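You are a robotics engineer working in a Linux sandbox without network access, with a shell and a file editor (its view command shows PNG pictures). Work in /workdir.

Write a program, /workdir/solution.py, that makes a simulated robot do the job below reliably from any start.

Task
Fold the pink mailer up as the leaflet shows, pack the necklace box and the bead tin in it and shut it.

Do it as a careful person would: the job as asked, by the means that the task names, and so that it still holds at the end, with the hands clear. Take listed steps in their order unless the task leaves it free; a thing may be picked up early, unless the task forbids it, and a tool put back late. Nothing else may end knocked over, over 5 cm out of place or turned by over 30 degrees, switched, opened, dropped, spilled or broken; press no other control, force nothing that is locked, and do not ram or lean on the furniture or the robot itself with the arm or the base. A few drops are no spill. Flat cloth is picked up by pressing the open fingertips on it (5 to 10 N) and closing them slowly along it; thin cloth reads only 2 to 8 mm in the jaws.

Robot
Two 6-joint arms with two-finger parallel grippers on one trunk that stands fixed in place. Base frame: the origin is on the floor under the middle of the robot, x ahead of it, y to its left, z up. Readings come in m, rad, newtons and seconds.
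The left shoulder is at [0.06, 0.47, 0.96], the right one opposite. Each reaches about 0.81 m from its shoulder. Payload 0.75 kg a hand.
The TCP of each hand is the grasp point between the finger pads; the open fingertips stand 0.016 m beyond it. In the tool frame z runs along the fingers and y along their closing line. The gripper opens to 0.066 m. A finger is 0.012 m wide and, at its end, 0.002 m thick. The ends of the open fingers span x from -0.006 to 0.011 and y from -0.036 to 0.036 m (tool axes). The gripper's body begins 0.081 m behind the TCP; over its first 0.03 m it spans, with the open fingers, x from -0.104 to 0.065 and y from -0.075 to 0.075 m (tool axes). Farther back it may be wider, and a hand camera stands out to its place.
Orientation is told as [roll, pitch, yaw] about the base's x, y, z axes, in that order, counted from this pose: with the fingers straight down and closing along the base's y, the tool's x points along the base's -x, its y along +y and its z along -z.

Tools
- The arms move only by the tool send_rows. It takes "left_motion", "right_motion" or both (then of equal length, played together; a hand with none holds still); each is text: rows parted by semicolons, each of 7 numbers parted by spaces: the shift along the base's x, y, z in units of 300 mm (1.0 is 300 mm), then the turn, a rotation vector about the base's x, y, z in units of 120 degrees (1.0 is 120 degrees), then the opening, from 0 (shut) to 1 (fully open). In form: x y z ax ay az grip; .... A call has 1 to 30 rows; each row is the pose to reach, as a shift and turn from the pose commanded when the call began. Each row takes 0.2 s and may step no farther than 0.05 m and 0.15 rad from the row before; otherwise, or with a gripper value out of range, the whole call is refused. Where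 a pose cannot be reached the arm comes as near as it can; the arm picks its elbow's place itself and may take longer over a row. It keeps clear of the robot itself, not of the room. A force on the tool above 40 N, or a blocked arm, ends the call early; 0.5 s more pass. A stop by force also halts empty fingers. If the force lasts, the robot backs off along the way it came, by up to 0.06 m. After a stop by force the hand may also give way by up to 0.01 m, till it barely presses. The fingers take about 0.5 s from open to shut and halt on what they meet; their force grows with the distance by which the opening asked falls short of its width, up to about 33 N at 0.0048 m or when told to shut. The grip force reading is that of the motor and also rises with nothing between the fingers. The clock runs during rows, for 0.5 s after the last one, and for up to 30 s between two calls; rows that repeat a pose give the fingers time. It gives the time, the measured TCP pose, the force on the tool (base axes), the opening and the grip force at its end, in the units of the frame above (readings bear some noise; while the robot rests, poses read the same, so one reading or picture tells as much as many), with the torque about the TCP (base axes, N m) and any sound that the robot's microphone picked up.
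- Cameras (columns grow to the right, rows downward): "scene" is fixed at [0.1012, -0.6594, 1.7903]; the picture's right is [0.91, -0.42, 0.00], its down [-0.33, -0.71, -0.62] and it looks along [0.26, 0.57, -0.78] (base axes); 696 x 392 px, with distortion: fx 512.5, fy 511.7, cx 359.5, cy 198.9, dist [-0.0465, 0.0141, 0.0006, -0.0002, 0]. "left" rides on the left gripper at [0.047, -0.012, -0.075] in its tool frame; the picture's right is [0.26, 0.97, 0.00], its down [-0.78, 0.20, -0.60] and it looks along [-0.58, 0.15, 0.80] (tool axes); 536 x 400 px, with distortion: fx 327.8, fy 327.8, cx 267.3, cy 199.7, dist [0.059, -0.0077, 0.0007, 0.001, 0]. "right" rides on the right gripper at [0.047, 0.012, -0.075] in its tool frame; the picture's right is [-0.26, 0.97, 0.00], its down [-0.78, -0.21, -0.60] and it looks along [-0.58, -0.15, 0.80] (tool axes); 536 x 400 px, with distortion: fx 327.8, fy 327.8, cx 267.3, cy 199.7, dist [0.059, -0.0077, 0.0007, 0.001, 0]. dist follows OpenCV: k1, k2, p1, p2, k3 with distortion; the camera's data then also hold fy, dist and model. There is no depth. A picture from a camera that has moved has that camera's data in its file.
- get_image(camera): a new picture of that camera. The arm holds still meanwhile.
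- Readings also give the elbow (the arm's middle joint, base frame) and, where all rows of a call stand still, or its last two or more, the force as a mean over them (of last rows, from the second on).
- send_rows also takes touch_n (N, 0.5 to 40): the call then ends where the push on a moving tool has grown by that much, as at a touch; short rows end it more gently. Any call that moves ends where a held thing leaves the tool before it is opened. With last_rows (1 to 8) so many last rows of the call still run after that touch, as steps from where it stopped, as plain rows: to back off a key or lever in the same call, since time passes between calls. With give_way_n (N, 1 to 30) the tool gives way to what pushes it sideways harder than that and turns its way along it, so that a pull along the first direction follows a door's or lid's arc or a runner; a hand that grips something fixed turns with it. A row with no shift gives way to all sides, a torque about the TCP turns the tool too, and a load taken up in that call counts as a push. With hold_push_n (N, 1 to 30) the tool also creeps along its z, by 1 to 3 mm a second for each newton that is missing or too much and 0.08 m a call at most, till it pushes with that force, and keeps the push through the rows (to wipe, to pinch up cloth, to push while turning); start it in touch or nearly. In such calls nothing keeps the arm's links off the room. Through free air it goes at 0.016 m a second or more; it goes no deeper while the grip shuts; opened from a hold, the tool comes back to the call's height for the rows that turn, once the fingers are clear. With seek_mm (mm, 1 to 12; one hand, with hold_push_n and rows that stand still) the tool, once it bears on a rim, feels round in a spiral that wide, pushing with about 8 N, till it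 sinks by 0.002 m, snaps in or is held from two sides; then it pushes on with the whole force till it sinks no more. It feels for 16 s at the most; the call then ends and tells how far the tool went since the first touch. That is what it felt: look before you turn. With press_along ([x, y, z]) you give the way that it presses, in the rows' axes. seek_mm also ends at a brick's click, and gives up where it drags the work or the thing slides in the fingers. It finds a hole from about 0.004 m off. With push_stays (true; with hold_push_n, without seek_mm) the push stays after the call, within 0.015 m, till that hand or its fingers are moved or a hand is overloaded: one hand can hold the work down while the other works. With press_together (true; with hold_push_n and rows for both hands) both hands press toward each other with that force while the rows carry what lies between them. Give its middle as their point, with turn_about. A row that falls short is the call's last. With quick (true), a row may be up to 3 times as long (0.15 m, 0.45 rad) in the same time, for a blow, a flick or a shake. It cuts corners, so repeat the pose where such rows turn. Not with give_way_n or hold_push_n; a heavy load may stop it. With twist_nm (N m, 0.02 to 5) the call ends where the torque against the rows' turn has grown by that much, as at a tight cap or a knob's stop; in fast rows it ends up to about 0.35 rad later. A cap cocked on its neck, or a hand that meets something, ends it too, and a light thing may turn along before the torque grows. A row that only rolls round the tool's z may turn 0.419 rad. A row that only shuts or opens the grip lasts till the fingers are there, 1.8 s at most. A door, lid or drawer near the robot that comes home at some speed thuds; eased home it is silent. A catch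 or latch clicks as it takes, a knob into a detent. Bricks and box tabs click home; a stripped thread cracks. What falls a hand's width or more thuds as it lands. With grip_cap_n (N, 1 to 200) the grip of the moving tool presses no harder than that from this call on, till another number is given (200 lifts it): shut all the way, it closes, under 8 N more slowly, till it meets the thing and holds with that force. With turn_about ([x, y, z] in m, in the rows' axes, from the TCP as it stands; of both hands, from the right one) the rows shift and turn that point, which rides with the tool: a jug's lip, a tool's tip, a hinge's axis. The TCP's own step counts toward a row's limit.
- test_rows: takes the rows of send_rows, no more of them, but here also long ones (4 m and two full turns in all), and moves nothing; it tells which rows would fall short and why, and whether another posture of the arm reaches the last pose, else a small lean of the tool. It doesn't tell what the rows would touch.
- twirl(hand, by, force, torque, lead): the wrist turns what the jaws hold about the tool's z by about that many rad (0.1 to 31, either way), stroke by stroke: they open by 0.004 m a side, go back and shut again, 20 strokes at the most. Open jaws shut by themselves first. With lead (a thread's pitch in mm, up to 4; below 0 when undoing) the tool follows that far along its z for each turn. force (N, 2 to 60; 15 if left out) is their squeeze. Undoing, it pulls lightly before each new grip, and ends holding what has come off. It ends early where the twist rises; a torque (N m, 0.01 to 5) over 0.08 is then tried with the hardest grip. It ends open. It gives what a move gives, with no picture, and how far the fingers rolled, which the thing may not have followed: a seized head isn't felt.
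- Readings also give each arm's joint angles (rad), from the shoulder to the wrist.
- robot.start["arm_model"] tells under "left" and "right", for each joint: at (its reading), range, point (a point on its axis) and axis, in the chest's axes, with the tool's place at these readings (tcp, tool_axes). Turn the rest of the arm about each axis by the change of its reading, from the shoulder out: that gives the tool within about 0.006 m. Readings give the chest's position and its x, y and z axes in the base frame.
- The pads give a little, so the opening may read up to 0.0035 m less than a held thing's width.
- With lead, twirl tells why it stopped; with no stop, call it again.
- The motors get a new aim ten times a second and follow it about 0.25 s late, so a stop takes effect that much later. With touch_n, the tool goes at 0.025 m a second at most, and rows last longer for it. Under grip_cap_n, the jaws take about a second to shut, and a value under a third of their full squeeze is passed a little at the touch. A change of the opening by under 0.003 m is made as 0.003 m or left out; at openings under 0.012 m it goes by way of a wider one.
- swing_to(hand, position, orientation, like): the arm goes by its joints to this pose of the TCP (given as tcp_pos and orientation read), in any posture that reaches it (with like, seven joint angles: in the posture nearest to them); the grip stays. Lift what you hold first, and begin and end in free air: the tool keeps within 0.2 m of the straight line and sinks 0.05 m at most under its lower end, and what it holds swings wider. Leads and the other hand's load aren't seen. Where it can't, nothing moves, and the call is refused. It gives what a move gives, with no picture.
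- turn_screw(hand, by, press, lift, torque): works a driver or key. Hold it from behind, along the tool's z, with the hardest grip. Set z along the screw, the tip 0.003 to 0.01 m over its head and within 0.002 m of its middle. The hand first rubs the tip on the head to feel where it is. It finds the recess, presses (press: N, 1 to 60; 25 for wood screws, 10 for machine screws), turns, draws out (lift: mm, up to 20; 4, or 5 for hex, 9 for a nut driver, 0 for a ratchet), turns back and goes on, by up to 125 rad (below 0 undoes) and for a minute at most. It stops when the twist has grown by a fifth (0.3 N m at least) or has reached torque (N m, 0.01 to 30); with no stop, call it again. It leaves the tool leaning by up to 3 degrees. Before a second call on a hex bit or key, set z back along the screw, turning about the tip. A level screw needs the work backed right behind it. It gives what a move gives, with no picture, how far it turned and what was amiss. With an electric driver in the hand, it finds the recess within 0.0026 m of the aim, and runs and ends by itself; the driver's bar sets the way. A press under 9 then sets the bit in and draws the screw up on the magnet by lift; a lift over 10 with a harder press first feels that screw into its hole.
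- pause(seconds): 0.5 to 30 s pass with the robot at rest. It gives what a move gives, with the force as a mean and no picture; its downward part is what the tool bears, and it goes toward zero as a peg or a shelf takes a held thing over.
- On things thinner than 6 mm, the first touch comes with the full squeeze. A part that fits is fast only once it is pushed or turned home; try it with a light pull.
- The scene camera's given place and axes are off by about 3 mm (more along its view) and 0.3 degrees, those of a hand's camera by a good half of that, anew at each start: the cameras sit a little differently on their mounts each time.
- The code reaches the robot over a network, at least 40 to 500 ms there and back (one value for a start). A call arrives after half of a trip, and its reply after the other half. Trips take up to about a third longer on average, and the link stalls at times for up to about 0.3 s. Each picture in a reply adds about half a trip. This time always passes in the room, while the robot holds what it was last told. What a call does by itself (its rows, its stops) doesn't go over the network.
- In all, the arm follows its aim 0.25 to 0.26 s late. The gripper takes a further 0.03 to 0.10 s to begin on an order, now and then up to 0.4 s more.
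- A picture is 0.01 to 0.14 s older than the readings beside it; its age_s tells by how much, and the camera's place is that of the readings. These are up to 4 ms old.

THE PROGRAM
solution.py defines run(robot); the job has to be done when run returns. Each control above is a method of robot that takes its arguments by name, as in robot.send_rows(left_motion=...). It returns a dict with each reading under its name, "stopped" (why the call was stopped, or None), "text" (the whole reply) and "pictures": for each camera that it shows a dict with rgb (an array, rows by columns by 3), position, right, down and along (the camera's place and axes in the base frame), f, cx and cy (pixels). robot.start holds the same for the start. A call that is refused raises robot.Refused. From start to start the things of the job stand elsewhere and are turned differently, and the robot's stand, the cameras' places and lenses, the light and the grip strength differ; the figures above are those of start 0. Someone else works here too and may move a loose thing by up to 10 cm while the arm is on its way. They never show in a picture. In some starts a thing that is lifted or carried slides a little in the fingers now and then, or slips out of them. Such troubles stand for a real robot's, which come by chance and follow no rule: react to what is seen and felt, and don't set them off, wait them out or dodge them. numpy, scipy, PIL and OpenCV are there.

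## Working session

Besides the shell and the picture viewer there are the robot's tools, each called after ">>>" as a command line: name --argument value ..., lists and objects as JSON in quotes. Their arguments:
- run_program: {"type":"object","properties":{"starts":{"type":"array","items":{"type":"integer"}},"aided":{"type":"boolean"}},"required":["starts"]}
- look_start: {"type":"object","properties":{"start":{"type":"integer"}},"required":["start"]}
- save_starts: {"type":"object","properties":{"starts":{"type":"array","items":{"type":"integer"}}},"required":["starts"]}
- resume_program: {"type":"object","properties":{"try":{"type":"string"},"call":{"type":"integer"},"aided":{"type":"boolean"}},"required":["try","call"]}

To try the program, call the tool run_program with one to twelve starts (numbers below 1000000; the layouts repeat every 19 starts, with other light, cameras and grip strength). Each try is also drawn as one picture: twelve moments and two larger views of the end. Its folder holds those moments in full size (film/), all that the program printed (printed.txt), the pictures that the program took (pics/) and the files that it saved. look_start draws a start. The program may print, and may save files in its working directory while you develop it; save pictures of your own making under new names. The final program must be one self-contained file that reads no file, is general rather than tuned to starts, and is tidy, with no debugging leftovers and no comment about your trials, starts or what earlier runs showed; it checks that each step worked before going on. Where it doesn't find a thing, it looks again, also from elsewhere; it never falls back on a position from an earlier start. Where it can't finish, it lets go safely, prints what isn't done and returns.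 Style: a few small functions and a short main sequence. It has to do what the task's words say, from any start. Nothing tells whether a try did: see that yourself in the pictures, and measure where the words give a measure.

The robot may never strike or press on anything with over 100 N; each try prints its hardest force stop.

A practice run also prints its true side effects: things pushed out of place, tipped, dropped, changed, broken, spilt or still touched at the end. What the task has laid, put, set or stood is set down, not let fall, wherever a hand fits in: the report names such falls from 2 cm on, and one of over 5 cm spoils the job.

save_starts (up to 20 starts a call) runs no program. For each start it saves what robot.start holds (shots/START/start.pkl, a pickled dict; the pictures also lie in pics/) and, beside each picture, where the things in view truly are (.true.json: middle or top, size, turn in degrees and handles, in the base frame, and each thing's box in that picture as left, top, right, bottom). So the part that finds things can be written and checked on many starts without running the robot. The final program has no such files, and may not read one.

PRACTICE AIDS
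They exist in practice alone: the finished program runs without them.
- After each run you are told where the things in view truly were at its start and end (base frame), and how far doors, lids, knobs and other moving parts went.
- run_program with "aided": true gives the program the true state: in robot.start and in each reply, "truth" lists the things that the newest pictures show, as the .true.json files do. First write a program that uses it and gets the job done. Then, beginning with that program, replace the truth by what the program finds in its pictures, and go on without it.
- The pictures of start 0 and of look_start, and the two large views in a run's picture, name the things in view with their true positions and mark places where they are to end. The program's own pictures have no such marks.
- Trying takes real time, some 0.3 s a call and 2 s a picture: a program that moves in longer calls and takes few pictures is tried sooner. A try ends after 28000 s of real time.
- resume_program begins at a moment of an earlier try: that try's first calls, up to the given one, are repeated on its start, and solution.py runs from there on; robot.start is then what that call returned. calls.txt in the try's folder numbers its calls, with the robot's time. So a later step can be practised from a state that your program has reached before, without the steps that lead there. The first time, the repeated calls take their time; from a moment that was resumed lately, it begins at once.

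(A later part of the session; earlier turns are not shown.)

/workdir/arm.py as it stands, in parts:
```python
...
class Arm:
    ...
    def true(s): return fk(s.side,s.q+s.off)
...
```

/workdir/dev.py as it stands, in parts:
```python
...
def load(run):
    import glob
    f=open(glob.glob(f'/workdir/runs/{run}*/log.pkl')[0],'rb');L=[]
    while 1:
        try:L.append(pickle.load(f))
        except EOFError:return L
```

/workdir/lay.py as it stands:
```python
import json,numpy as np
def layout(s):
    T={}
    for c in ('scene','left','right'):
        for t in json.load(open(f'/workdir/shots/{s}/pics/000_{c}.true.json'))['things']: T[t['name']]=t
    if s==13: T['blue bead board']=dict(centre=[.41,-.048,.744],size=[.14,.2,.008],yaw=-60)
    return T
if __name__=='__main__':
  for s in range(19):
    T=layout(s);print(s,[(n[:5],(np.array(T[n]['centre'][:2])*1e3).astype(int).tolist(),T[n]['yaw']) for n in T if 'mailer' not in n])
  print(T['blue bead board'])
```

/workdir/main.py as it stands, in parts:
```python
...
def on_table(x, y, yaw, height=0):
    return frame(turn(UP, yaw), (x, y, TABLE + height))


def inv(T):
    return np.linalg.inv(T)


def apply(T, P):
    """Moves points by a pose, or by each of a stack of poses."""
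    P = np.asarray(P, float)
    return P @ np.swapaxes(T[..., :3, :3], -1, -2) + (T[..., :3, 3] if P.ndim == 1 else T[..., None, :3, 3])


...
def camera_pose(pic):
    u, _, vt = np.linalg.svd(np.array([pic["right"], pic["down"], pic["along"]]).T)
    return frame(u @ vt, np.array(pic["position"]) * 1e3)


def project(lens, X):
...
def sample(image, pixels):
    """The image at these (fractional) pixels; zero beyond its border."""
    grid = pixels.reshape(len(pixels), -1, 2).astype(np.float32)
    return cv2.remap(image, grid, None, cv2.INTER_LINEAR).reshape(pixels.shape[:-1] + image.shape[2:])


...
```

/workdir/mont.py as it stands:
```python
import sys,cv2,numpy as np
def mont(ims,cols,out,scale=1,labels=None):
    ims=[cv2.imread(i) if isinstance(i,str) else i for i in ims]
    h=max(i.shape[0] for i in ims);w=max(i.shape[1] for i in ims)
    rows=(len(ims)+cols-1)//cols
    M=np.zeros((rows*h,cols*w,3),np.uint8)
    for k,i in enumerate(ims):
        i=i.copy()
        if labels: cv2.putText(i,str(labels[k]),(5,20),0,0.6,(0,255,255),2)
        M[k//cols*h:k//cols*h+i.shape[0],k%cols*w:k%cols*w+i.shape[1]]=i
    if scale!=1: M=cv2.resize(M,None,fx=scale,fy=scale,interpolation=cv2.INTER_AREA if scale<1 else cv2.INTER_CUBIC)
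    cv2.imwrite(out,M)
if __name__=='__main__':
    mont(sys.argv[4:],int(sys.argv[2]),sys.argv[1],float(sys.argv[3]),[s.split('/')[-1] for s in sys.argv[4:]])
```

```bash
cd /workdir; cat ops.py
```

```text
from lab import *
def hold(e,a,p,R,F=18,grip=.9):
    a.contact=TIP;e.travel(a,e.pose((*p,40),R),grip);a.reach(e.pose((*p,10),R))
    a.go(e.pose((*p,-1),R),step=3);a.bear(F);e.say('hold',a)
def unhold(e,a,up=50):
    a.go((a.aim,None,(0,0,0)),shifted(a.aim,(0,0,up)))
def pry(e,a,panel,uv,to,tilt=18,flip=1,pre=(7,8),watch=''):
    _,h,d,_=PANELS[panel];d=np.array([*d,0.]);az=np.degrees(np.arctan2(-d[1],-d[0]));flip=max((1,-1),key=lambda f:slack(joints_for(a.side,e.pose((*uv,0),lean(az,tilt,90*f)))));O=lean(az,tilt,90*flip);a.contact=loc=np.array((4,33*flip,15.))
    P=lambda s,z:e.pose(np.r_[uv,z]+d*s,O,loc);watch=watch or panel
    e.travel(a,P(10,35),1);a.reach(P(6,7))
    a.go(P(6,-4),step=3);z0=e.where(a)[2]
    a.go(P(-pre[0],z0-2),step=3);e.say('push',a,watch);M=e.M
    a.go(P(-pre[0],z0+4),step=.4);e.say('ramp',a,watch)
    def arc(t): return M@placed(O,apply(panel_frames(to(t))[panel],np.r_[uv,.8]-np.interp(t,(0,.4),pre)*d)+z0*UP,loc)
    a.go(*[arc(t) for t in np.linspace(.15,1,8)],step=3);e.say('lift',a,watch)
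    return P,z0
def drag(e,a,x,y,yaw,F=6):
    hold(e,a,(-25,0),lean(-90,20),F,.9);A=a.aim;M=e.M
    B=shifted(A,(x-M[0,3],y-M[1,3],0));C=frame(turn(UP,yaw),(x,y,TABLE))@inv(M)@A
    d=unit(B[:3,3]-A[:3,3])*F*.5
    a.go((A,None,(d[0],d[1],-F)),B,step=8);e.say('slid',a);a.go((B,None,(0,0,-F)),C,step=8,swing=2);e.pic('scene');e.say('spun',a);unhold(e,a,70)
def end_wall(e,su):
    L,R=e.L,e.R;wall,ear=('back','bearL') if su>0 else ('front','fearL');w=ear+' '+wall
    def G(W,E,back=0,diag=35):
        d=np.array([su*np.sin(np.radians(diag)),np.cos(np.radians(diag))])
        return M@inv(e.M)@e.grasp(ear,np.array((102*su,126))+back*d,-d,{wall:W,ear:E},flip=-su)
    sched=[(W,np.interp(W,[0,80,160],[45,0,-30])) for W in (0,25,50,75,100,125,150)]
    hold(e,R,(25*su,-195),lean(90,30))
    P,z0=pry(e,L,ear,(80*su,152),lambda t:{ear:40*t},watch=w)
    L.go(shifted(L.aim,e.M[:3,1]*30),step=6);e.say('off',L,w);M=e.M
    low=L.contact=np.array((4,33*su*-1,15.));R0=(inv(M)@G(0,45))[:3,:3]
    S=lambda v,z:M@placed(R0,(98*su,v,z),low)
    e.travel(L,S(165,30));L.reach(S(162,z0+4));e.say('pre',L,w)
    L.go(S(138,z0+4),step=5);e.say('under',L,w);L.contact=TIP
    L.go((G(0,45),.15),step=4);L.go((L.aim,0));e.say('shut',L,w);print(L.gap)
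    for W,E in((25,30),(50,17),(75,3),(100,-8),(120,-15),(138,-30)):
        L.go(G(W,E),step=10);L.learn_lag()
    e.pic('scene');w=f'{wall} {ear} {ear[:-1]}R';e.say(138,L,w)
    for W,E,F in((146,-42,6),(152,-52,10),(156,-56,14)):
        L.go((G(W,E),None,(0,0,-F)),step=5);e.r.pause(seconds=3);e.pic('scene');e.say(W,L,w)
    e.r.pause(seconds=10);e.pic('scene');e.say('held',L,w)
    L.go((G(138,-30),None,(0,0,0)),G(115,-10),G(96,0),G(94,30),step=10);e.say('up',L,w)
    L.go((L.aim,.7));L.go(G(94,20,60));e.pic('scene');e.say('free',L)
EARWAY={(1,1):((-5,35,35),(54,55,55),(0,0,0)),(1,-1):((-5,6,9),(50,54,60),(-45,-57,-69)),(-1,1):((-12,-18,-25),(46,40,35),(-117,)*3),(-1,-1):((0,-6,-12),(32,)*3,(67,)*3)}
def ear_pose(su,sv,t,r=44,z=0):
    c,s=np.cos(np.radians(t)),np.sin(np.radians(t));az,tilt,roll,h=[np.interp(t,(0,55,112),k) for k in EARWAY[su,sv]+((32,40,40) if su>0 else (22,30,34),)]
    return placed(lean((su*az-90)*sv,tilt,roll),(su*(61.5-r*s+5*c),sv*(95+r*c+5*s),h+z),TIP)
def ear(e,a,su,sv,peak=116):
    a.contact=TIP;name=('bear' if su>0 else 'fear')+('L' if sv>0 else 'R');w=name+(' back' if su>0 else ' front');M=e.M
    P=lambda *k:M@ear_pose(su,sv,*k)
    e.travel(a,P(-12,75,25),0);a.reach(P(-12))
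    a.go(*[P(t) for t in np.linspace(0,50,5)],step=8);e.say('mid',a,w);a.learn_lag()
    a.go(*[P(t) for t in np.linspace(60,peak,6)],step=8);e.say('peak',a,w)
    e.r.pause(seconds=10);a.go(*[P(t) for t in np.linspace(peak,50,5)],P(50,70,25),step=10);e.pic('scene');e.say('rest',a,w)
def nudge(e,a,su,sv):
    name=('bear' if su>0 else 'fear')+('L' if sv>0 else 'R');w=name+(' back' if su>0 else ' front');M=e.M
    O=max((lean(-90*sv,40,r) for r in(6,-6)),key=lambda O:O[0,1]*O[2,1]*su);k=-np.sign(O[0,1])*su
    u=max(15,su*apply(panel_frames(e.ang)[name],(su*106,sv*152,0))[0]-56);print('u',u)
    P=lambda z,g,v=132:(M@placed(O,(su*u,sv*v,z),(4,33*k*g,15)),g)
    a.contact=np.array((4,33*k,15.));e.travel(a,P(35,1,180)[0],1);a.reach(P(20,1,165));a.go(P(12,1),step=10)
    a.go(P(1,1),step=3);a.bear(5);e.say('down',a,w)
    a.go(*[(a.aim@frame(p=(0,33*k*(1-g),0)),g) for g in np.linspace(1,.27,9)[1:]]);e.say('shut',a,w,loc=(4,33*k*.27,15))
    a.go((shifted(a.aim,UP*8),.5,(0,0,0)),shifted(a.aim,M[:3,1]*sv*40+UP*60));e.pic('scene');e.say('free',a,w)
def lift_strip(e,a,sv):
    n='L' if sv>0 else 'R';w=f'outer{n} top{n} inner{n} fear{n} bear{n} front back'
    A=lambda o,t:{'outer'+n:o,'top'+n:t,'inner'+n:t}
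    P,z0=pry(e,a,'inner'+n,(0,229*sv),lambda t:A(0,20*t),watch=w)
    a.go(shifted(a.aim,e.M[:3,1]*30*sv),step=6);e.say('off',a,w);M=e.M
    flip=np.sign(a.contact[1]);O=lean(-90*sv,50,90*flip)
    S=lambda p:M@placed(O,p,a.contact)
    e.travel(a,S((0,245*sv,30)));a.reach(S((0,240*sv,z0+5)));a.go(S((0,210*sv,z0+6)),step=5);e.say('under',a,w)
    for o,t in((10,10),(30,12),(50,14),(70,16),(90,18),(92,28)):
        a.go(S(apply(panel_frames(A(o,t))['inner'+n],(0,205*sv,-1))),step=8);e.say(o,a,w);a.learn_lag()
    e.pic('scene');e.r.pause(seconds=10)
    a.go(*[S(apply(panel_frames(A(o,14))['inner'+n],(0,205*sv,-1))) for o in(80,60,40)],step=10);a.go(shifted(a.aim,e.M[:3,1]*50*sv+UP*20));e.pic('scene');e.say('rest',a,w)
def strip_pt(sv,o,t,r,u=0):
    n='L' if sv>0 else 'R'
    return apply(panel_frames({'outer'+n:o,'top'+n:t,'inner'+n:t})['inner'+n],(u,sv*(168.2+r),0))
def side_wall(e,a,sv,lam=20,flip=1):
    n='L' if sv>0 else 'R';w=f'outer{n} top{n} inner{n} fear{n} bear{n} front back'
    O=lambda tilt,l=lam:turn((0,1,0),-l)@lean(-90*sv,tilt,90*flip)
    k=np.sign(O(0)[1,1])*sv   # tool y sign of the outer finger
    a.contact=B=np.array((4,33*k,15.));M=e.M
    S=lambda v,z:M@placed(O(18,0),(0,sv*v,z),B)
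    e.travel(a,S(239,35),1);a.reach(S(235,7))
    a.go(S(235,-4),step=3);z0=e.where(a)[2]
    a.go(S(222,z0-2),step=3);e.say('push',a,w);M=e.M
    a.go(S(222,z0+4),step=.4);e.say('ramp',a,w)
    a.go(*[S(*(strip_pt(sv,0,t,r)[1:]*(sv,1)+(0,z0))) for t,r in zip(np.linspace(4,32,8),np.linspace(54,52,8))],step=3);e.say('lift',a,w)
    e.r.pause(seconds=3)
    a.go(S(245,45),step=8);e.say('off',a,w);M=e.M
    def C(v,z,tilt,l,g): return (M@placed(O(tilt,l),(0,sv*v,z),(4,-k*g/2,15)),g/66)
    def D(o,t,*rest): return C(*strip_pt(sv,o,t,42)[1:]*(sv,1),*rest)
    a.contact=TIP;a.go(C(300,50,18,0,66));a.go(C(260,45,38,0,0));a.reach(C(242,z0+7,38,0,0))
    a.go(C(214,z0+9,38,0,0),step=5);e.say('under',a,w)
    for p in(C(202,34,38,0,0),D(20,25,38,4,0),D(45,25,32,10,15),D(68,27,25,16,40),D(88,32,16,lam,66),D(90,42,10,lam,66)):
        a.go(p,step=8);e.say('roll',a,w,loc=(4,-k*a.gap/2,15));a.learn_lag()
    for t,tilt,g in((50,8,60),(58,5,55),(66,2,48),(72,0,41)):
        a.go(D(90,t,tilt,lam,g),step=4)
    e.say('caged',a,w,loc=(4,-k*a.gap/2,15))
    a.go(*[C(101-g,z,0,lam,g) for g,z in((38,22),(34,12),(26,10),(18,9),(11,9))],step=3)
    a.go((a.aim,0));e.pic('scene');e.say('pinch',a,w);print(a.gap)
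    seat(e,a,sv,lam,flip)
def seat(e,a,sv,lam,flip,cap=11):
    n='L' if sv>0 else 'R';w=f'outer{n} top{n} inner{n} front back'
    P=lambda z:e.pose((0,sv*95,z),turn((0,1,0),-lam)@lean(-90*sv,0,90*flip))
    a.contact=TIP;a.go((a.aim,.3));a.reach(P(42));a.go((a.aim,0),grip_cap_n=cap);a.go(P(8),step=3);e.say('seat',a,w)
    a.go(P(e.where(a)[2]),grip_cap_n=200)
EARWAY2={(1,1):((0,22,42),(51,42,38),(15,15,5)),(-1,1):((-30,-4,22),(44,42,41),(-84,)*3)}
def ear2_pose(su,sv,t,r=44,z=0):
    c,s=np.cos(np.radians(t)),np.sin(np.radians(t));az,tilt,roll=[np.interp(t,(10,80,150),k) for k in EARWAY2[su,sv]]
    return placed(lean((su*az-90)*sv,tilt,roll),(su*(61.5-r*s+4*c),sv*(95+r*c+4*s),33+z),TIP)
def ear2(e,a,su,sv,peak=150):
    a.contact=TIP;name=('bear' if su>0 else 'fear')+('L' if sv>0 else 'R');w=name+(' back' if su>0 else ' front');M=e.M
    P=lambda *k:M@ear2_pose(su,sv,*k);t0=e.ang[name]-16
    e.travel(a,P(t0,75,25),0);a.reach(P(t0))
    a.go(*[P(t) for t in np.linspace(t0+10,80,6)],step=8);e.say('mid',a,w);a.learn_lag();M=e.M
    a.go(*[P(t) for t in np.linspace(90,peak,6)],step=8);e.pic('scene');e.say('peak',a,w)
    e.r.pause(seconds=10);a.go(*[P(t) for t in np.linspace(peak,75,6)],P(70,60,45),step=10);e.pic('scene');e.say('rest',a,w)
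def square(e,a,su,sv=1):
    wall='back' if su>0 else 'front';name=('bear' if su>0 else 'fear')+('L' if sv>0 else 'R');w=f'{wall} {name} lid';M=e.M;W0=e.ang[wall];a.contact=TIP
    def P(W,up=0):
        l=27+su*np.interp(W,(W0,96),(-6,6))
        return M@placed(turn((0,1,0),-l)@lean(-90*sv,0,90),apply(panel_frames({wall:W,name:90})[name],(su*(61.5+33),sv*(95+35),1.4)),TIP+(0,0,up))
    e.travel(a,P(W0,45),.6);a.reach(P(W0));a.go((a.aim,0));e.say('shut',a,w)
    a.go(P(96),step=4);e.say('pull',a,w);a.go(P(90));a.go((a.aim,.6));a.go(P(90,50));e.pic('scene');e.say('up',a,w)
LEANS=np.array([lean(az,t,r-az) for t in(12,24,34,44,54) for az in range(-180,180,15) for r in range(-180,180,20)])
def placed_all(Rs,p,loc):
    T=np.tile(np.eye(4),(len(Rs),1,1));T[:,:3,:3]=Rs;T[:,:3,3]=p-Rs@loc;return T
def cheapest(side,options,costs):
    "one pose of each set, such that costs and joint travel add up to least"
    keep=[np.argsort(c)[:250] for c in costs];Q=[joints_for(side,T[k]) for T,k in zip(options,keep)];total=costs[0][keep[0]];back=[]
    for a,b,c,k in zip(Q,Q[1:],costs[1:],keep[1:]):
        D=total[:,None]+10*((a[:,None]-b)**2).sum(-1);back.append(D.argmin(0));total=D.min(0)+c[k]
    pick=[total.argmin()]
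    for b in back[::-1]: pick.insert(0,b[pick[0]])
    return [T[k[i]] for T,k,i in zip(options,keep,pick)],total.min()
def ear_way(side,M,ang,su,sv,ts,extra=np.zeros((0,3))):
    name=('bear' if su>0 else 'fear')+('L' if sv>0 else 'R');options=[];costs=[];face=panel_points(PANELS[name][3],5)*(1,1,0);face=face[face[:,0]*su>92]
    for t in ts:
        F=panel_frames({**ang,name:t});E=M@F[name];n=E[:3,2]
        rest=np.vstack([apply(M@F[k],PANEL_POINTS[k]) for k in PANELS if k!=name]+[extra]);rest=rest[rest[:,2]>TABLE+20]
        Rs=M[:3,:3]@LEANS;Rs=Rs[Rs[:,:,2]@n>-.1];T=placed_all(Rs,apply(E,(su*101,sv*136,0)),TIP);T=T[slack(joints_for(side,T))>0]
        for _ in range(6): T[:,:3,3]+=np.minimum(finger_room(T,apply(E,face),0)-1,0)[:,None]*n
        s=slack(joints_for(side,T));b=body_room(T,rest);f=finger_room(T,rest,0)
        options.append(T);costs.append(np.maximum(0,.3-s)**2*300+np.maximum(0,25-b)**2/40+np.maximum(0,8-f)**2/8+2*(1-T[:,:3,2]@n))
    return cheapest(side,options,costs)
def ear3(e,a,su,sv,peak=150):
    a.contact=TIP;name=('bear' if su>0 else 'fear')+('L' if sv>0 else 'R');w=name+' back front';t0=e.ang[name]-14
    way,c=ear_way(a.side,e.M,e.ang,su,sv,np.linspace(t0,peak,9),hand_points(a.other.pose(),a.other.gap,4));print(round(c),[decode(inv(e.M)@T) for T in way[::4]])
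    e.travel(a,way[0]@frame(p=(0,0,-45)),0);a.reach(way[0])
    a.go(*way[1:5],step=8);e.say('mid',a,w);a.learn_lag()
    a.go(*way[5:],step=8);e.pic('scene');e.say('peak',a,w)
    e.r.pause(seconds=10);a.go(*way[-2:2:-1],way[3]@frame(p=(0,0,-50)),step=10);e.pic('scene');e.say('rest',a,w)
def carry(e,a,x,y,yaw):
    M=e.M;goal=frame(turn(UP,yaw),(x,y,TABLE));A=inv(M)@a.aim
    a.go((a.aim,None,(0,0,0)));a.reach(*[blend(M,goal,t)@A for t in np.linspace(.1,1,10)],step=12,swing=3);a.bear(4);e.pic('scene');e.say('carried',a)
def decode(T):
    z=T[:3,2];az=np.degrees(np.arctan2(z[1],z[0]));t=np.degrees(np.arccos(-z[2]));R=lean(az,t).T@T[:3,:3];return round(az),round(t),round(-np.degrees(np.arctan2(R[1,0],R[0,0])))
LEANS2=np.array([lean(az,t,r-az) for t in(12,24,34,44,54,66,78) for az in range(-180,180,15) for r in range(-180,180,20)])
def penalty(side,T,things,gap=0,fr=8):
    s=slack(joints_for(side,T));b=body_room(T,things)
    return np.maximum(0,.3-s)**2*300+1000*np.maximum(0,.1-s)+np.maximum(0,25-b)**2/40+5*np.maximum(0,6-b)+np.maximum(0,fr-finger_room(T,things,gap))**2/8
def others(e,a,ang,skip,low=20):
    F=panel_frames(ang);P=np.vstack([apply(e.M@F[k],PANEL_POINTS[k]) for k in PANELS if k not in skip]+[hand_points(a.other.pose(),a.other.gap,4)]);return P[P[:,2]>TABLE+low]
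def push_way(e,a,name,uv,ts):
    options=[];costs=[];face=panel_points(PANELS[name][3],5)*(1,1,0);r=(face[:,:2]-PANELS[name][1])@PANELS[name][2];near=np.linalg.norm(face[:,:2]-uv,axis=1)<45;root=face[near&(r<22)];face=face[near&(r>=22)]
    for t in ts:
        ang={**e.ang,name:t};E=e.M@panel_frames(ang)[name];n=E[:3,2];rest=others(e,a,ang,[name])
        Rs=e.M[:3,:3]@LEANS2;Rs=Rs[Rs[:,:,2]@n>-.1];T=placed_all(Rs,apply(E,(*uv,0)),TIP);T=T[slack(joints_for(a.side,T))>0]
        for _ in range(6): T[:,:3,3]+=np.minimum(finger_room(T,apply(E,face),0)-1,0)[:,None]*n
        options.append(T);costs.append(penalty(a.side,T,rest)+np.maximum(0,15-body_room(T,apply(E,PANEL_POINTS[name])))**2/40+np.maximum(0,5-finger_room(T,apply(E,root),0))**2/2+3*(1-T[:,:3,2]@n))
    return cheapest(a.side,options,costs)
def wing(e,a,sv,peak=160):
    a.contact=TIP;name='wing'+('L' if sv>0 else 'R');w=name+' lid tuck back';t0=e.ang[name]-16
    way,c=push_way(e,a,name,(160,sv*120),np.linspace(t0,peak,11));print(round(c),[decode(inv(e.M)@T) for T in way[::2]])
    e.travel(a,way[0]@frame(p=(0,0,-45)),0);a.reach(way[0])
    for k in(1,3,5,7,9): a.go(*way[k:k+2],step=8);e.say(k,a,w);a.learn_lag()
    e.pic('scene');e.say('peak',a,w)
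    e.r.pause(seconds=10);a.go(*way[-2:3:-1],way[4]@frame(p=(0,0,-50)),step=10);e.pic('scene');e.say('rest',a,w)
def unpinch(e,a):
    a.go((a.aim,.4,(0,0,0)));a.go(a.aim@frame(p=(0,0,-75)))
def flap(e,a,peak=150):
    a.contact=TIP;w='tuck lid back wingL';best=[]
    def G(t,diag,fl,back=0):
        d=np.array((-np.sin(np.radians(diag)),-np.cos(np.radians(diag))));return e.grasp('tuck',np.array((278,68))-back*d,d,{'tuck':t,'lid':l0-4},fl)
    l0=e.ang['lid'];ts=np.linspace(0,peak,6)
    for diag in(0,15,30,45):
        for fl in(1,-1):
            T=np.array([G(t,diag,fl) for t in ts]);q=joints_for(a.side,T)
            best.append((float(round(penalty(a.side,T,others(e,a,e.ang,['tuck','lid','wingL'])).max()+10*(np.diff(q,axis=0)**2).sum())),diag,fl))
    print(sorted(best));_,diag,fl=min(best)
    way=[G(t,diag,fl) for t in np.linspace(0,peak,16)]
    e.travel(a,G(0,diag,fl,60),.6);a.reach(way[0]);a.go((a.aim,0));e.say('shut',a,w);print(a.gap)
    for k in(1,6,11): a.go(*way[k:k+5]);e.pic('scene');e.say(k,a,w)
    e.r.pause(seconds=10);a.go(*way[-2:9:-1]);a.go((a.aim,.5));a.go(a.aim@frame(p=(0,0,-70)));e.pic('scene');e.say('rest',a,w)

def smooth(side,T):
    q=joints_for(side,np.array(T));return 10*(np.diff(q,axis=0)**2).sum()
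def pinch(e,a,sv,angs):
    n='L' if sv>0 else 'R';P=np.vstack([others(e,a,{**e.ang,**g},[k+n for k in('outer','top','inner','fear','bear')]) for g in angs]);a.contact=TIP
    C=[(u,lam,fl) for u in(15,5,-5,-15,-25) for lam in(20,30,40,50,58) for fl in(1,-1)]
    T=np.array([e.pose((u,sv*95,42),turn((0,1,0),-lam)@lean(-90*sv,0,90*fl)) for u,lam,fl in C]);c=penalty(a.side,T,P,30)+penalty(a.side,shifted(T,UP*40),P,30)/2+[lam/30 for _,lam,_ in C];T=T[c.argmin()];print('pinch',C[c.argmin()],round(c.min()))
    S=shifted(T,-sv*3.5*e.M[:3,1]);e.travel(a,shifted(S,UP*45),.05);a.reach(shifted(S,UP*30));a.go(shifted(S,UP*22),step=3);e.say('touch',a,f'top{n}');a.bear(18);e.pic('scene');e.say('top',a,f'top{n} inner{n}');e.r.pause(seconds=4);a.go((shifted(T,UP*45),0,(0,0,0)));e.pic('scene');e.say('top',a,f'top{n} inner{n}')
    a.go((a.aim,.45));a.reach(T);a.go((a.aim,0));a.bear(8);e.say('pinched',a);print(a.gap)
def item(e,name):
    t=e.things[name];return frame(turn(UP,t['yaw']+90),(t['centre'][0]*1e3,t['centre'][1]*1e3,t['foot_top_z'][0]*1e3))
def pack(e,a,name,uv):
    I=item(e,name);box='box' in name;a.contact=TIP;P=others(e,a,e.ang,[],70);out=[];o=item(e,'bead tin' if box else 'necklace box')
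    for az in range(0,360,180 if box else 30):
      for az2 in((0,) if box else(-30,0,20,40)):
        for lam in(14,20,26,32):
            for roll in(0,180):
                G=placed(lean(0,lam,roll),(2,0,6),TIP);A=I@frame(turn(UP,az))@G;B=e.M@frame(turn(UP,az2),(*uv,CARD))@G
                way=[shifted(blend(A,B,t),UP*80) for t in np.linspace(0,1,8)]
                c=penalty(a.side,np.array([A,B,shifted(A,UP*50),*way]),P,58).max()+smooth(a.side,way)+lam/20
                out.append((c,(az,az2,lam,roll),A,B,way))
    c,k,A,B,way=min(out,key=lambda o:o[0]);print('pack',round(c),k)
    e.travel(a,shifted(A,UP*50),1);a.reach(shifted(A,UP*22));a.reach(A);a.go((a.aim,0),grip_cap_n=12);print('gap',a.gap)
    a.reach(*way);a.reach(shifted(B,UP*15),step=10);a.go(B,step=4);a.go((a.aim,(a.gap+8)/66),grip_cap_n=200);e.say('set',a)
    a.go(shifted(a.aim,UP*80),step=10);e.pic('scene');e.upd();print(apply(inv(e.M),item(e,name)[:3,3]),e.things[name]['yaw'])
def close(e,a):
    a.contact=TIP;w='lid tuck wingL wingR back';M=e.M
    def W(lid,t,d1,d2,side,fl,more=0):
        F=panel_frames(dict(back=90,lid=lid,tuck=t));p1=apply(F['lid'],(244-d1,0,0));p2=apply(F['tuck'],(244+d2,0,0));y=unit(p2-p1);z=np.cross((0,1,0),y)*-1;z*=np.sign(z@((p1+p2)/2-apply(F['lid'],(244,0,0))))
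        g=np.linalg.norm(p2-p1)+more;return M@placed(turn(y,side)@np.array([np.cross(y*fl,z),y*fl,z]).T,(p1+p2)/2,TIP),min(1,g/66)
    t0=e.ang['tuck'];l0=e.ang['lid']
    keys=[(l0,t,d,d) for t,d in zip(np.linspace(t0,120,5),np.linspace(28,28,5))]+[(l,120,28,28) for l in np.linspace(l0,72,9)[1:]]
    P=others(e,a,e.ang,['tuck','lid','wingL','wingR'])
    C=sorted((round(penalty(a.side,np.array([W(*k,s,f)[0] for k in keys]),P).max()+smooth(a.side,[W(*k,s,f)[0] for k in keys])+abs(s)/10),s,f) for s in(-30,-15,0,15,30) for f in(1,-1));print(C[:4]);_,s,f=C[0]
    T=W(*keys[0],s,f)[0];e.travel(a,T@frame(p=(0,0,-50)),1);a.reach(T);e.say('over',a,w)
    for k in keys: a.go(W(*k,s,f));e.say(round(k[0]),a,w)
    e.pic('scene');e.save('h1');finish(e,a,f)
def finish(e,a,f):
    w='lid tuck wingL wingR back front';M=e.M
    def X(lid,tilt,g,up=0):
        p=apply(panel_frames(dict(back=90,lid=lid))['lid'],(216,0,-up));O=lean(0,tilt,90)
        O=O if O[:,1]@(inv(M)@a.aim)[:3,1]>0 else lean(0,tilt,-90)
        return M@placed(O,p,(4,np.sign(O[0,1])*g/2,15)),g/66
    for k in((73,32,36),(74,22,46),(75,15,56),(80,15,60),(85,15,60),(90,15,60),(94,15,60)):
        a.go(X(*k),step=4,swing=3);e.say(k[0],a,w)
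    e.pic('scene');a.go((a.aim,None,(0,0,-10)));e.say('pressed',a,w);e.r.pause(seconds=15)
    a.go((X(90,15,60,5)+((0,0,0),)),step=3);e.say('off',a,w);a.go(X(90,15,60,70));e.r.pause(seconds=10);e.pic('scene',a.name);e.say('end',a,w)
def crimp(e,a,sv,peak=160):
    a.contact=TIP;name='wing'+('L' if sv>0 else 'R');w=name+' lid tuck back';t0=e.ang[name]-18;F=e.M@panel_frames(e.ang)['lid']
    def W(t,az,tilt,roll):
        c,s=np.cos(np.radians(t)),np.sin(np.radians(t));front=30*s+np.interp(t,(0,90,150),(-6,0,3));back=min(front,np.interp(t,(120,peak),(-8,0)));g=front-back
        O=e.M[:3,:3]@lean(-90*sv+az,tilt,roll);return placed(O,apply(F,(157,sv*(86.7+30*c+2*s),(front+back)/2)),TIP),g/66
    ts=np.linspace(t0,peak,13);P=others(e,a,e.ang,[name,'lid'])
    C=sorted((float(round(penalty(a.side,np.array([W(t,*k)[0] for t in ts[::4]]),P,30).max()+abs(k[0])/3+(80-k[1])/3)),k) for k in[(az,tilt,r) for az in(0,) for tilt in(45,55,65,75) for r in(0,180)]);print(C);k=C[0][1]
    way=[W(t,*k) for t in ts]
    e.travel(a,way[0][0]@frame(p=(0,0,-45)),0);a.reach(way[0])
    for i in(1,4,7,10): a.go(*way[i:i+3],step=6);e.say(round(ts[i+2]),a,w);a.learn_lag()
    e.pic('scene');e.say('peak',a,w);print(a.gap)
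    e.r.pause(seconds=10);a.go(*way[-2:6:-1],way[7][0]@frame(p=(0,0,-60)),step=10);e.pic('scene');e.say('rest',a,w)

def close2(e,a):
    pass
def twist(e,a,sv,peak=115,hold=8):
    a.contact=TIP;name='wing'+('L' if sv>0 else 'R');w=name+' lid tuck back';t0=e.ang[name];best=[]
    def G(t,u,diag,fl,back=0):
        d=np.array((-np.sin(np.radians(diag)),-sv*np.cos(np.radians(diag))));return e.grasp(name,np.array((u,sv*121))-back*d,d,{name:t,'lid':np.interp(t,(t0,t0+15),(l0,-6))},fl)
    l0=e.ang['lid'];ts=np.linspace(t0,peak,6);P=others(e,a,e.ang,[name])
    for u in(175,195):
      for diag in(10,25,40,55,70):
        for fl in(1,-1):
            T=np.array([G(t,u,diag,fl) for t in ts]);best.append((float(round(penalty(a.side,T,P).max()+smooth(a.side,T))),u,diag,fl))
    print(sorted(best)[:6]);k=min(best)[1:]
    way=[G(t,*k) for t in np.linspace(t0,peak,13)]
    e.travel(a,G(t0,*k,60),.6);a.reach(way[0]);a.go((a.aim,0));e.say('shut',a,w);print(a.gap)
    for k in(1,4,7,10): a.go(*way[k:k+3]);e.say(k,a,w)
    e.r.pause(seconds=hold);a.go(*way[-2:7:-1]);a.go((a.aim,.5));a.go(a.aim@frame(p=(0,0,-60)));e.pic('scene');e.say('rest',a,w)
```

```bash
cd /workdir; python3 - <<'E'
import json,cv2,numpy as np
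from mont import mont
ims=[];lab=[]
for s in range(19):
    for c in('right','left'):
        T={t['name']:t for t in json.load(open(f'shots/{s}/pics/000_{c}.true.json'))['things']}
        if 'necklace box' in T or 'bead tin' in T:
            ims.append(f'shots/{s}/pics/000_{c}.png');lab.append(f'{s}{c}')
print(lab)
mont(ims,4,'v/a.png',.8,lab)
E
python3 lay.py; head -30 runs/056*/calls.txt; tail -3 runs/056*/calls.txt; ls -la --time-style=full-iso runs/056* runs/055*| head -30
```

```text
['0right', '0left', '1right', '1left', '2right', '2left', '3right', '3left', '4right', '4left', '5right', '5left', '6right', '6left', '7right', '7left', '8right', '8left', '9right', '9left', '10right', '10left', '11right', '11left', '12right', '12left', '13right', '13left', '14right', '14left', '15right', '15left', '16right', '16left', '17right', '17left', '18right', '18left']
0 [('neckl', [470, -211], -78.0), ('bead ', [367, -226], 98.0)]
1 [('neckl', [509, -102], -93.0), ('bead ', [406, -91], 83.0), ('blue ', [469, -98], -97.0)]
2 [('neckl', [356, -250], -136.0), ('bead ', [289, -171], 40.0), ('blue ', [331, -220], -140.0)]
3 [('neckl', [288, -218], 179.0), ('bead ', [296, -114], -5.0), ('blue ', [291, -178], 175.0)]
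4 [('neckl', [384, -235], -36.0), ('bead ', [317, -315], 140.0), ('blue ', [358, -266], -40.0)]
5 [('neckl', [436, -261], -157.0), ('bead ', [401, -162], 19.0), ('blue ', [423, -223], -161.0)]
6 [('neckl', [436, -223], 153.0), ('bead ', [489, -134], -31.0)]
7 [('neckl', [309, -244], 180.0), ('bead ', [317, -140], -4.0), ('blue ', [312, -204], 176.0)]
8 [('neckl', [394, -185], -18.0), ('bead ', [355, -282], 158.0), ('blue ', [379, -223], -22.0)]
9 [('neckl', [333, -182], 12.0), ('bead ', [348, -285], -172.0), ('blue ', [339, -222], 8.0)]
10 [('neckl', [330, -316], 129.0), ('bead ', [415, -257], -55.0), ('blue ', [362, -294], 125.0)]
11 [('neckl', [316, -211], 169.0), ('bead ', [343, -110], -15.0), ('blue ', [327, -172], 165.0)]
12 [('neckl', [347, -132], -18.0), ('bead ', [307, -228], 158.0), ('blue ', [331, -169], -22.0)]
13 [('neckl', [443, -30], -57.0), ('bead ', [352, -80], 119.0), ('blue ', [410, -48], -60)]
14 [('neckl', [402, -172], 28.0), ('bead ', [445, -267], -156.0), ('blue ', [419, -209], 24.0)]
15 [('neckl', [559, -135], -74.0), ('bead ', [457, -157], 102.0)]
16 [('neckl', [400, -348], -141.0), ('bead ', [341, -262], 35.0)]
17 [('neckl', [425, -119], -70.0), ('bead ', [325, -148], 106.0), ('blue ', [387, -130], -74.0)]
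18 [('neckl', [390, -205], -62.0), ('bead ', [295, -248], 114.0), ('blue ', [353, -222], -66.0)]
{'name': 'blue bead board', 'centre': [0.353, -0.222, 0.744], 'size': [0.14, 0.2, 0.008], 'yaw': -66.0, 'tilt': 0, 'foot_top_z': [0.74, 0.748], 'box': [82, -5, 310, 168]}
1 1.7 s swing_to
2 2.0 s get_image
3 4.2 s send_rows
4 5.5 s send_rows
5 6.5 s send_rows
6 6.9 s get_image
7 8.8 s send_rows
8 9.2 s get_image
9 11.8 s swing_to
10 12.2 s get_image
11 14.7 s send_rows
12 15.8 s send_rows
13 16.2 s get_image
14 19.8 s send_rows
15 20.8 s send_rows
16 21.2 s get_image
17 21.8 s get_image
18 22.4 s get_image
19 25.9 s send_rows
20 27.0 s send_rows
21 28.1 s send_rows
22 29.8 s send_rows
23 31.7 s send_rows
24 34.9 s send_rows
25 36.1 s send_rows
26 37.2 s send_rows
27 38.3 s send_rows
28 39.3 s send_rows
29 40.4 s send_rows
30 41.5 s send_rows
583 1217.7 s pause
584 1218.0 s get_image
585 1218.6 s get_image
runs/055_start10:
total 7132
drwxr-xr-x  4 agent agent    4096 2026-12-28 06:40:53.565606067 +0000 .
drwxr-xr-x 58 agent agent    4096 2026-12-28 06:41:41.909603896 +0000 ..
-rw-r--r--  1 agent agent   11771 1970-01-01 00:00:00.000000000 +0000 calls.txt
drwxr-xr-x  2 agent agent    4096 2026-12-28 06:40:53.561606067 +0000 film
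-rw-r--r--  1 agent agent 1232320 1970-01-01 00:00:00.000000000 +0000 film.png
-rw-r--r--  1 agent agent 6029933 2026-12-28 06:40:06.865608164 +0000 log.pkl
drwxr-xr-x  2 agent agent    4096 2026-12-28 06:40:06.853614377 +0000 pics
-rw-r--r--  1 agent agent    2110 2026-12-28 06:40:06.876932124 +0000 printed.txt
-rw-r--r--  1 agent agent     227 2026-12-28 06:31:25.406273233 +0000 solution.py

runs/056_start10:
total 5916
drwxr-xr-x  4 agent agent    4096 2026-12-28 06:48:52.573584555 +0000 .
drwxr-xr-x 58 agent agent    4096 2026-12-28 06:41:41.909603896 +0000 ..
-rw-r--r--  1 agent agent   12729 1970-01-01 00:00:00.000000000 +0000 calls.txt
drwxr-xr-x  2 agent agent    4096 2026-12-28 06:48:52.549584556 +0000 film
-rw-r--r--  1 agent agent 1073089 1970-01-01 00:00:00.000000000 +0000 film.png
-rw-r--r--  1 agent agent 4943653 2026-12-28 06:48:17.801586117 +0000 log.pkl
drwxr-xr-x  2 agent agent    4096 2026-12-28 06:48:17.753541831 +0000 pics
-rw-r--r--  1 agent agent    2532 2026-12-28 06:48:17.817586116 +0000 printed.txt
-rw-r--r--  1 agent agent     202 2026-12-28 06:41:41.916534237 +0000 solution.py
```

View /workdir/runs/056_start10/film.png

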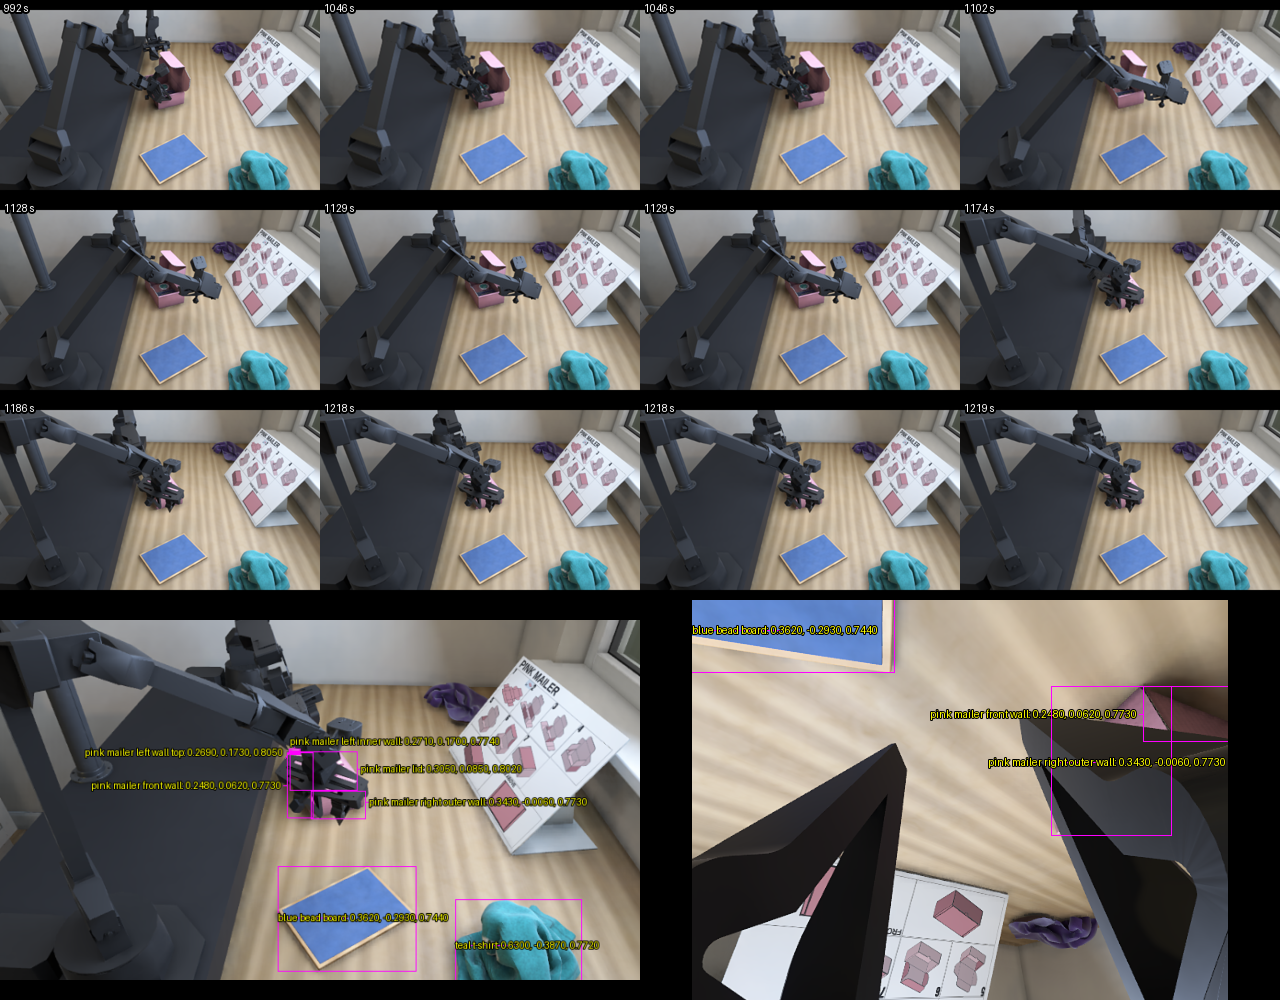

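```bash
cd /workdir; python3 - <<'E'
import json,cv2,numpy as np
from mont import mont
ims=[];lab=[]
for s in range(19):
    for c in('right',):
        T={t['name']:t for t in json.load(open(f'shots/{s}/pics/000_{c}.true.json'))['things']}
        if any('box' in T.get(k,{}) for k in('necklace box','blue bead board')):
            ims.append(f'shots/{s}/pics/000_{c}.png');lab.append(f'{s}{c}')
print(lab)
mont(ims,4,'v/a.png',.8,lab)
E
```

```text
['1right', '2right', '3right', '4right', '5right', '6right', '7right', '8right', '9right', '10right', '11right', '12right', '13right', '14right', '16right', '17right', '18right']
```

View /workdir/v/a.png

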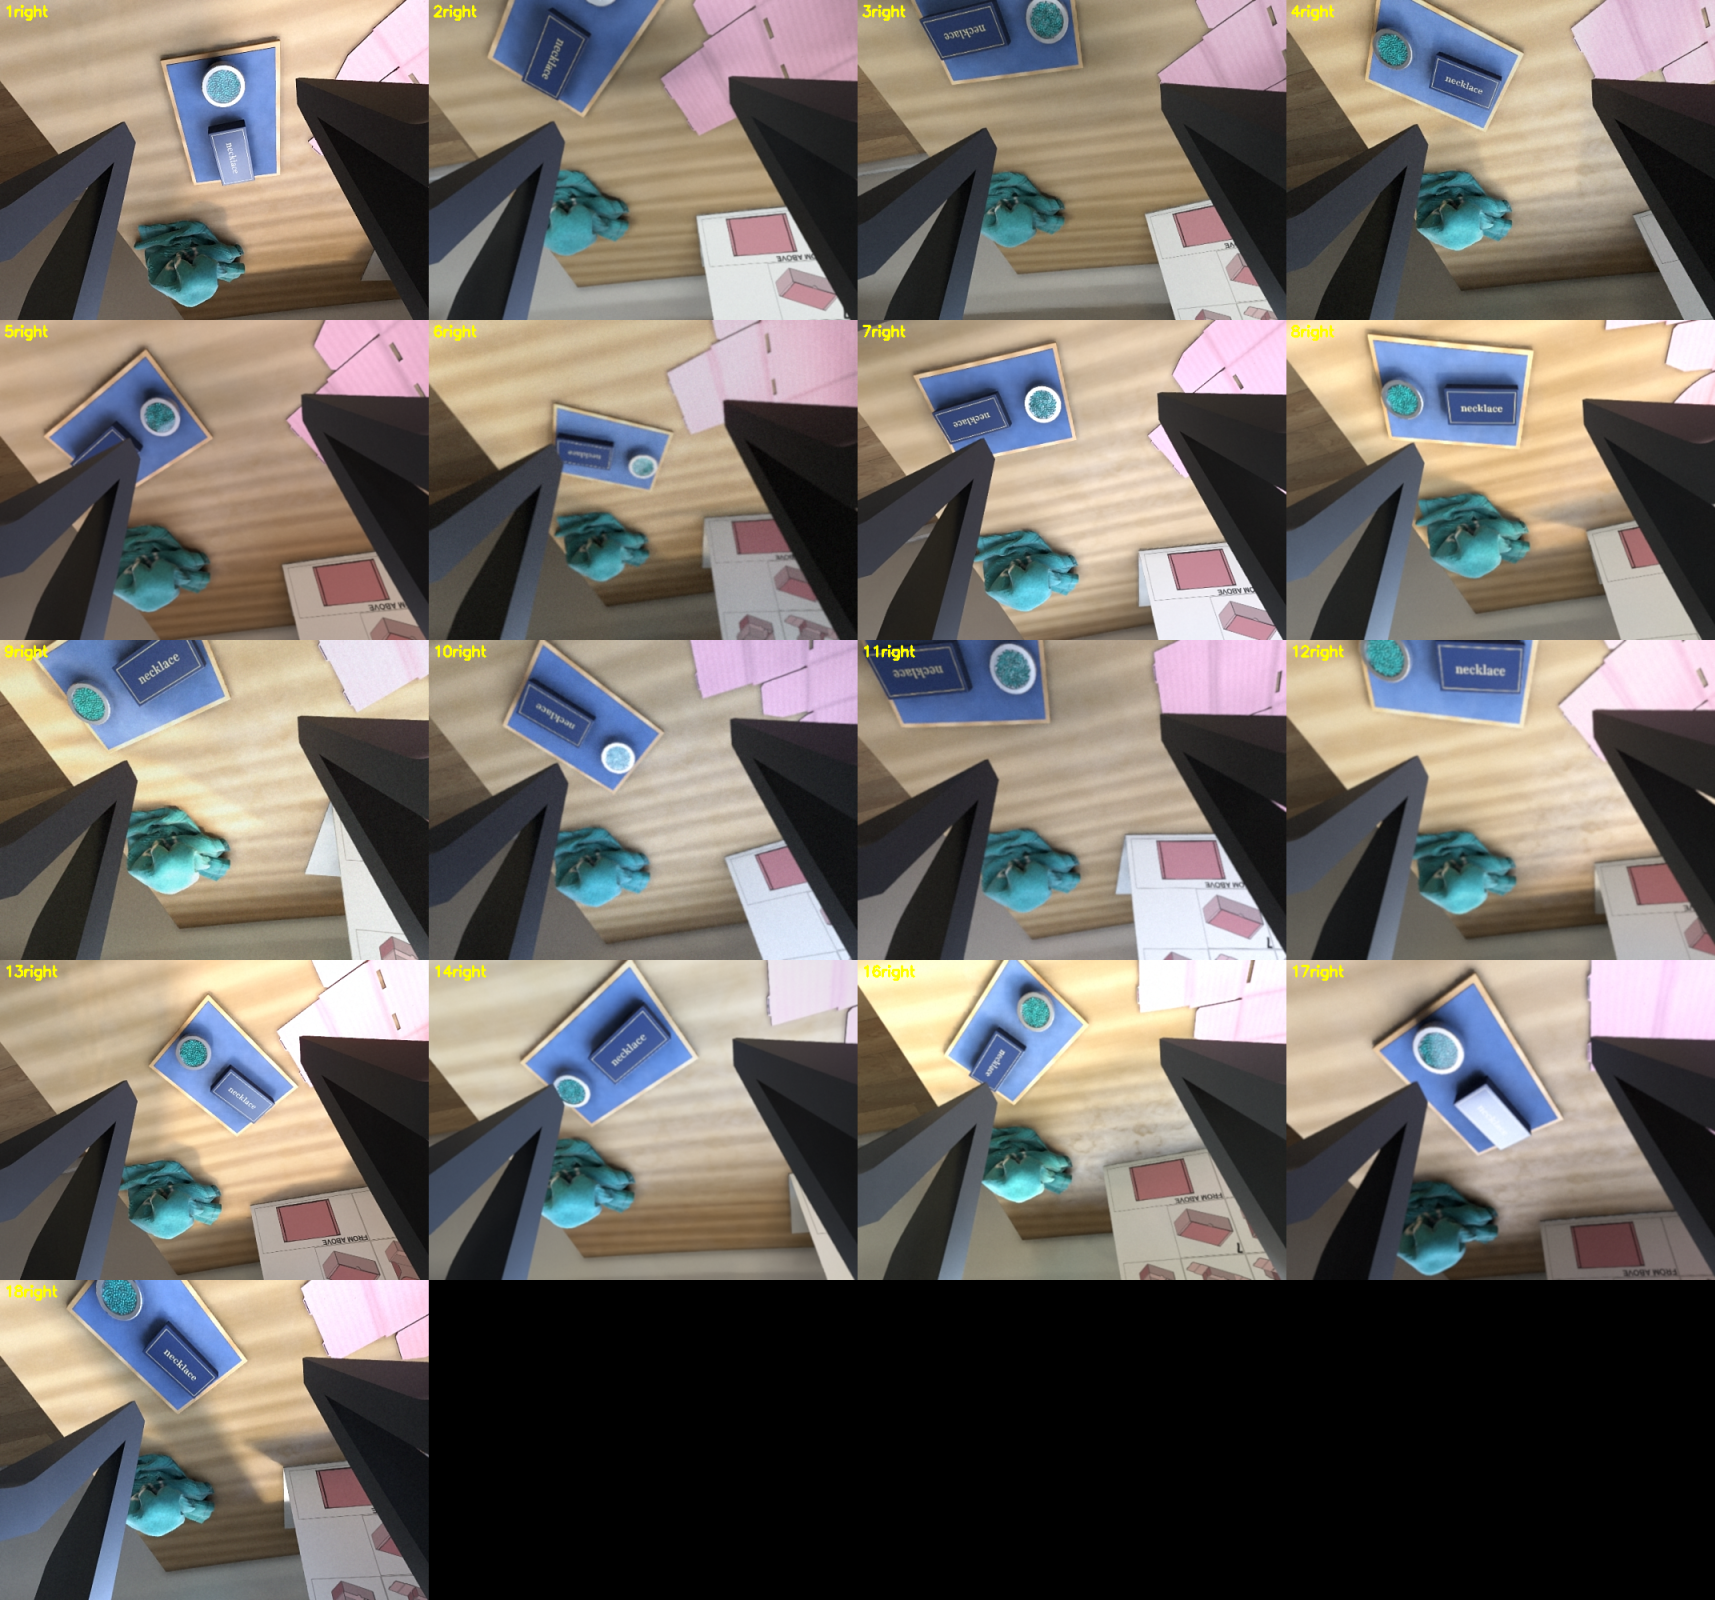

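```bash
cd /workdir; cat > t4.py <<'E'
from main import *
import pickle
from lay import layout
from mont import mont
ims=[]
for s in (1,8,14,17):
    d=pickle.load(open(f'shots/{s}/start.pkl','rb'));p=d['pictures']['right'];L=layout(s);b=L['necklace box']
    T=on_table(b['centre'][0]*1e3,b['centre'][1]*1e3,b['yaw']+90,28)
    x,y=np.meshgrid(np.arange(-170,170,.4),np.arange(100,-100,-.4))
    im=sample(p['rgb'],project(p,apply(inv(camera_pose(p))@T,np.dstack([x,y,0*x]))))[...,::-1].copy()
    im[:6,::25]=255;im[::25,:6]=255
    ims.append(im)
mont(ims,2,'v/a.png',1)
E
python3 t4.py
```

```text
(no output)
```

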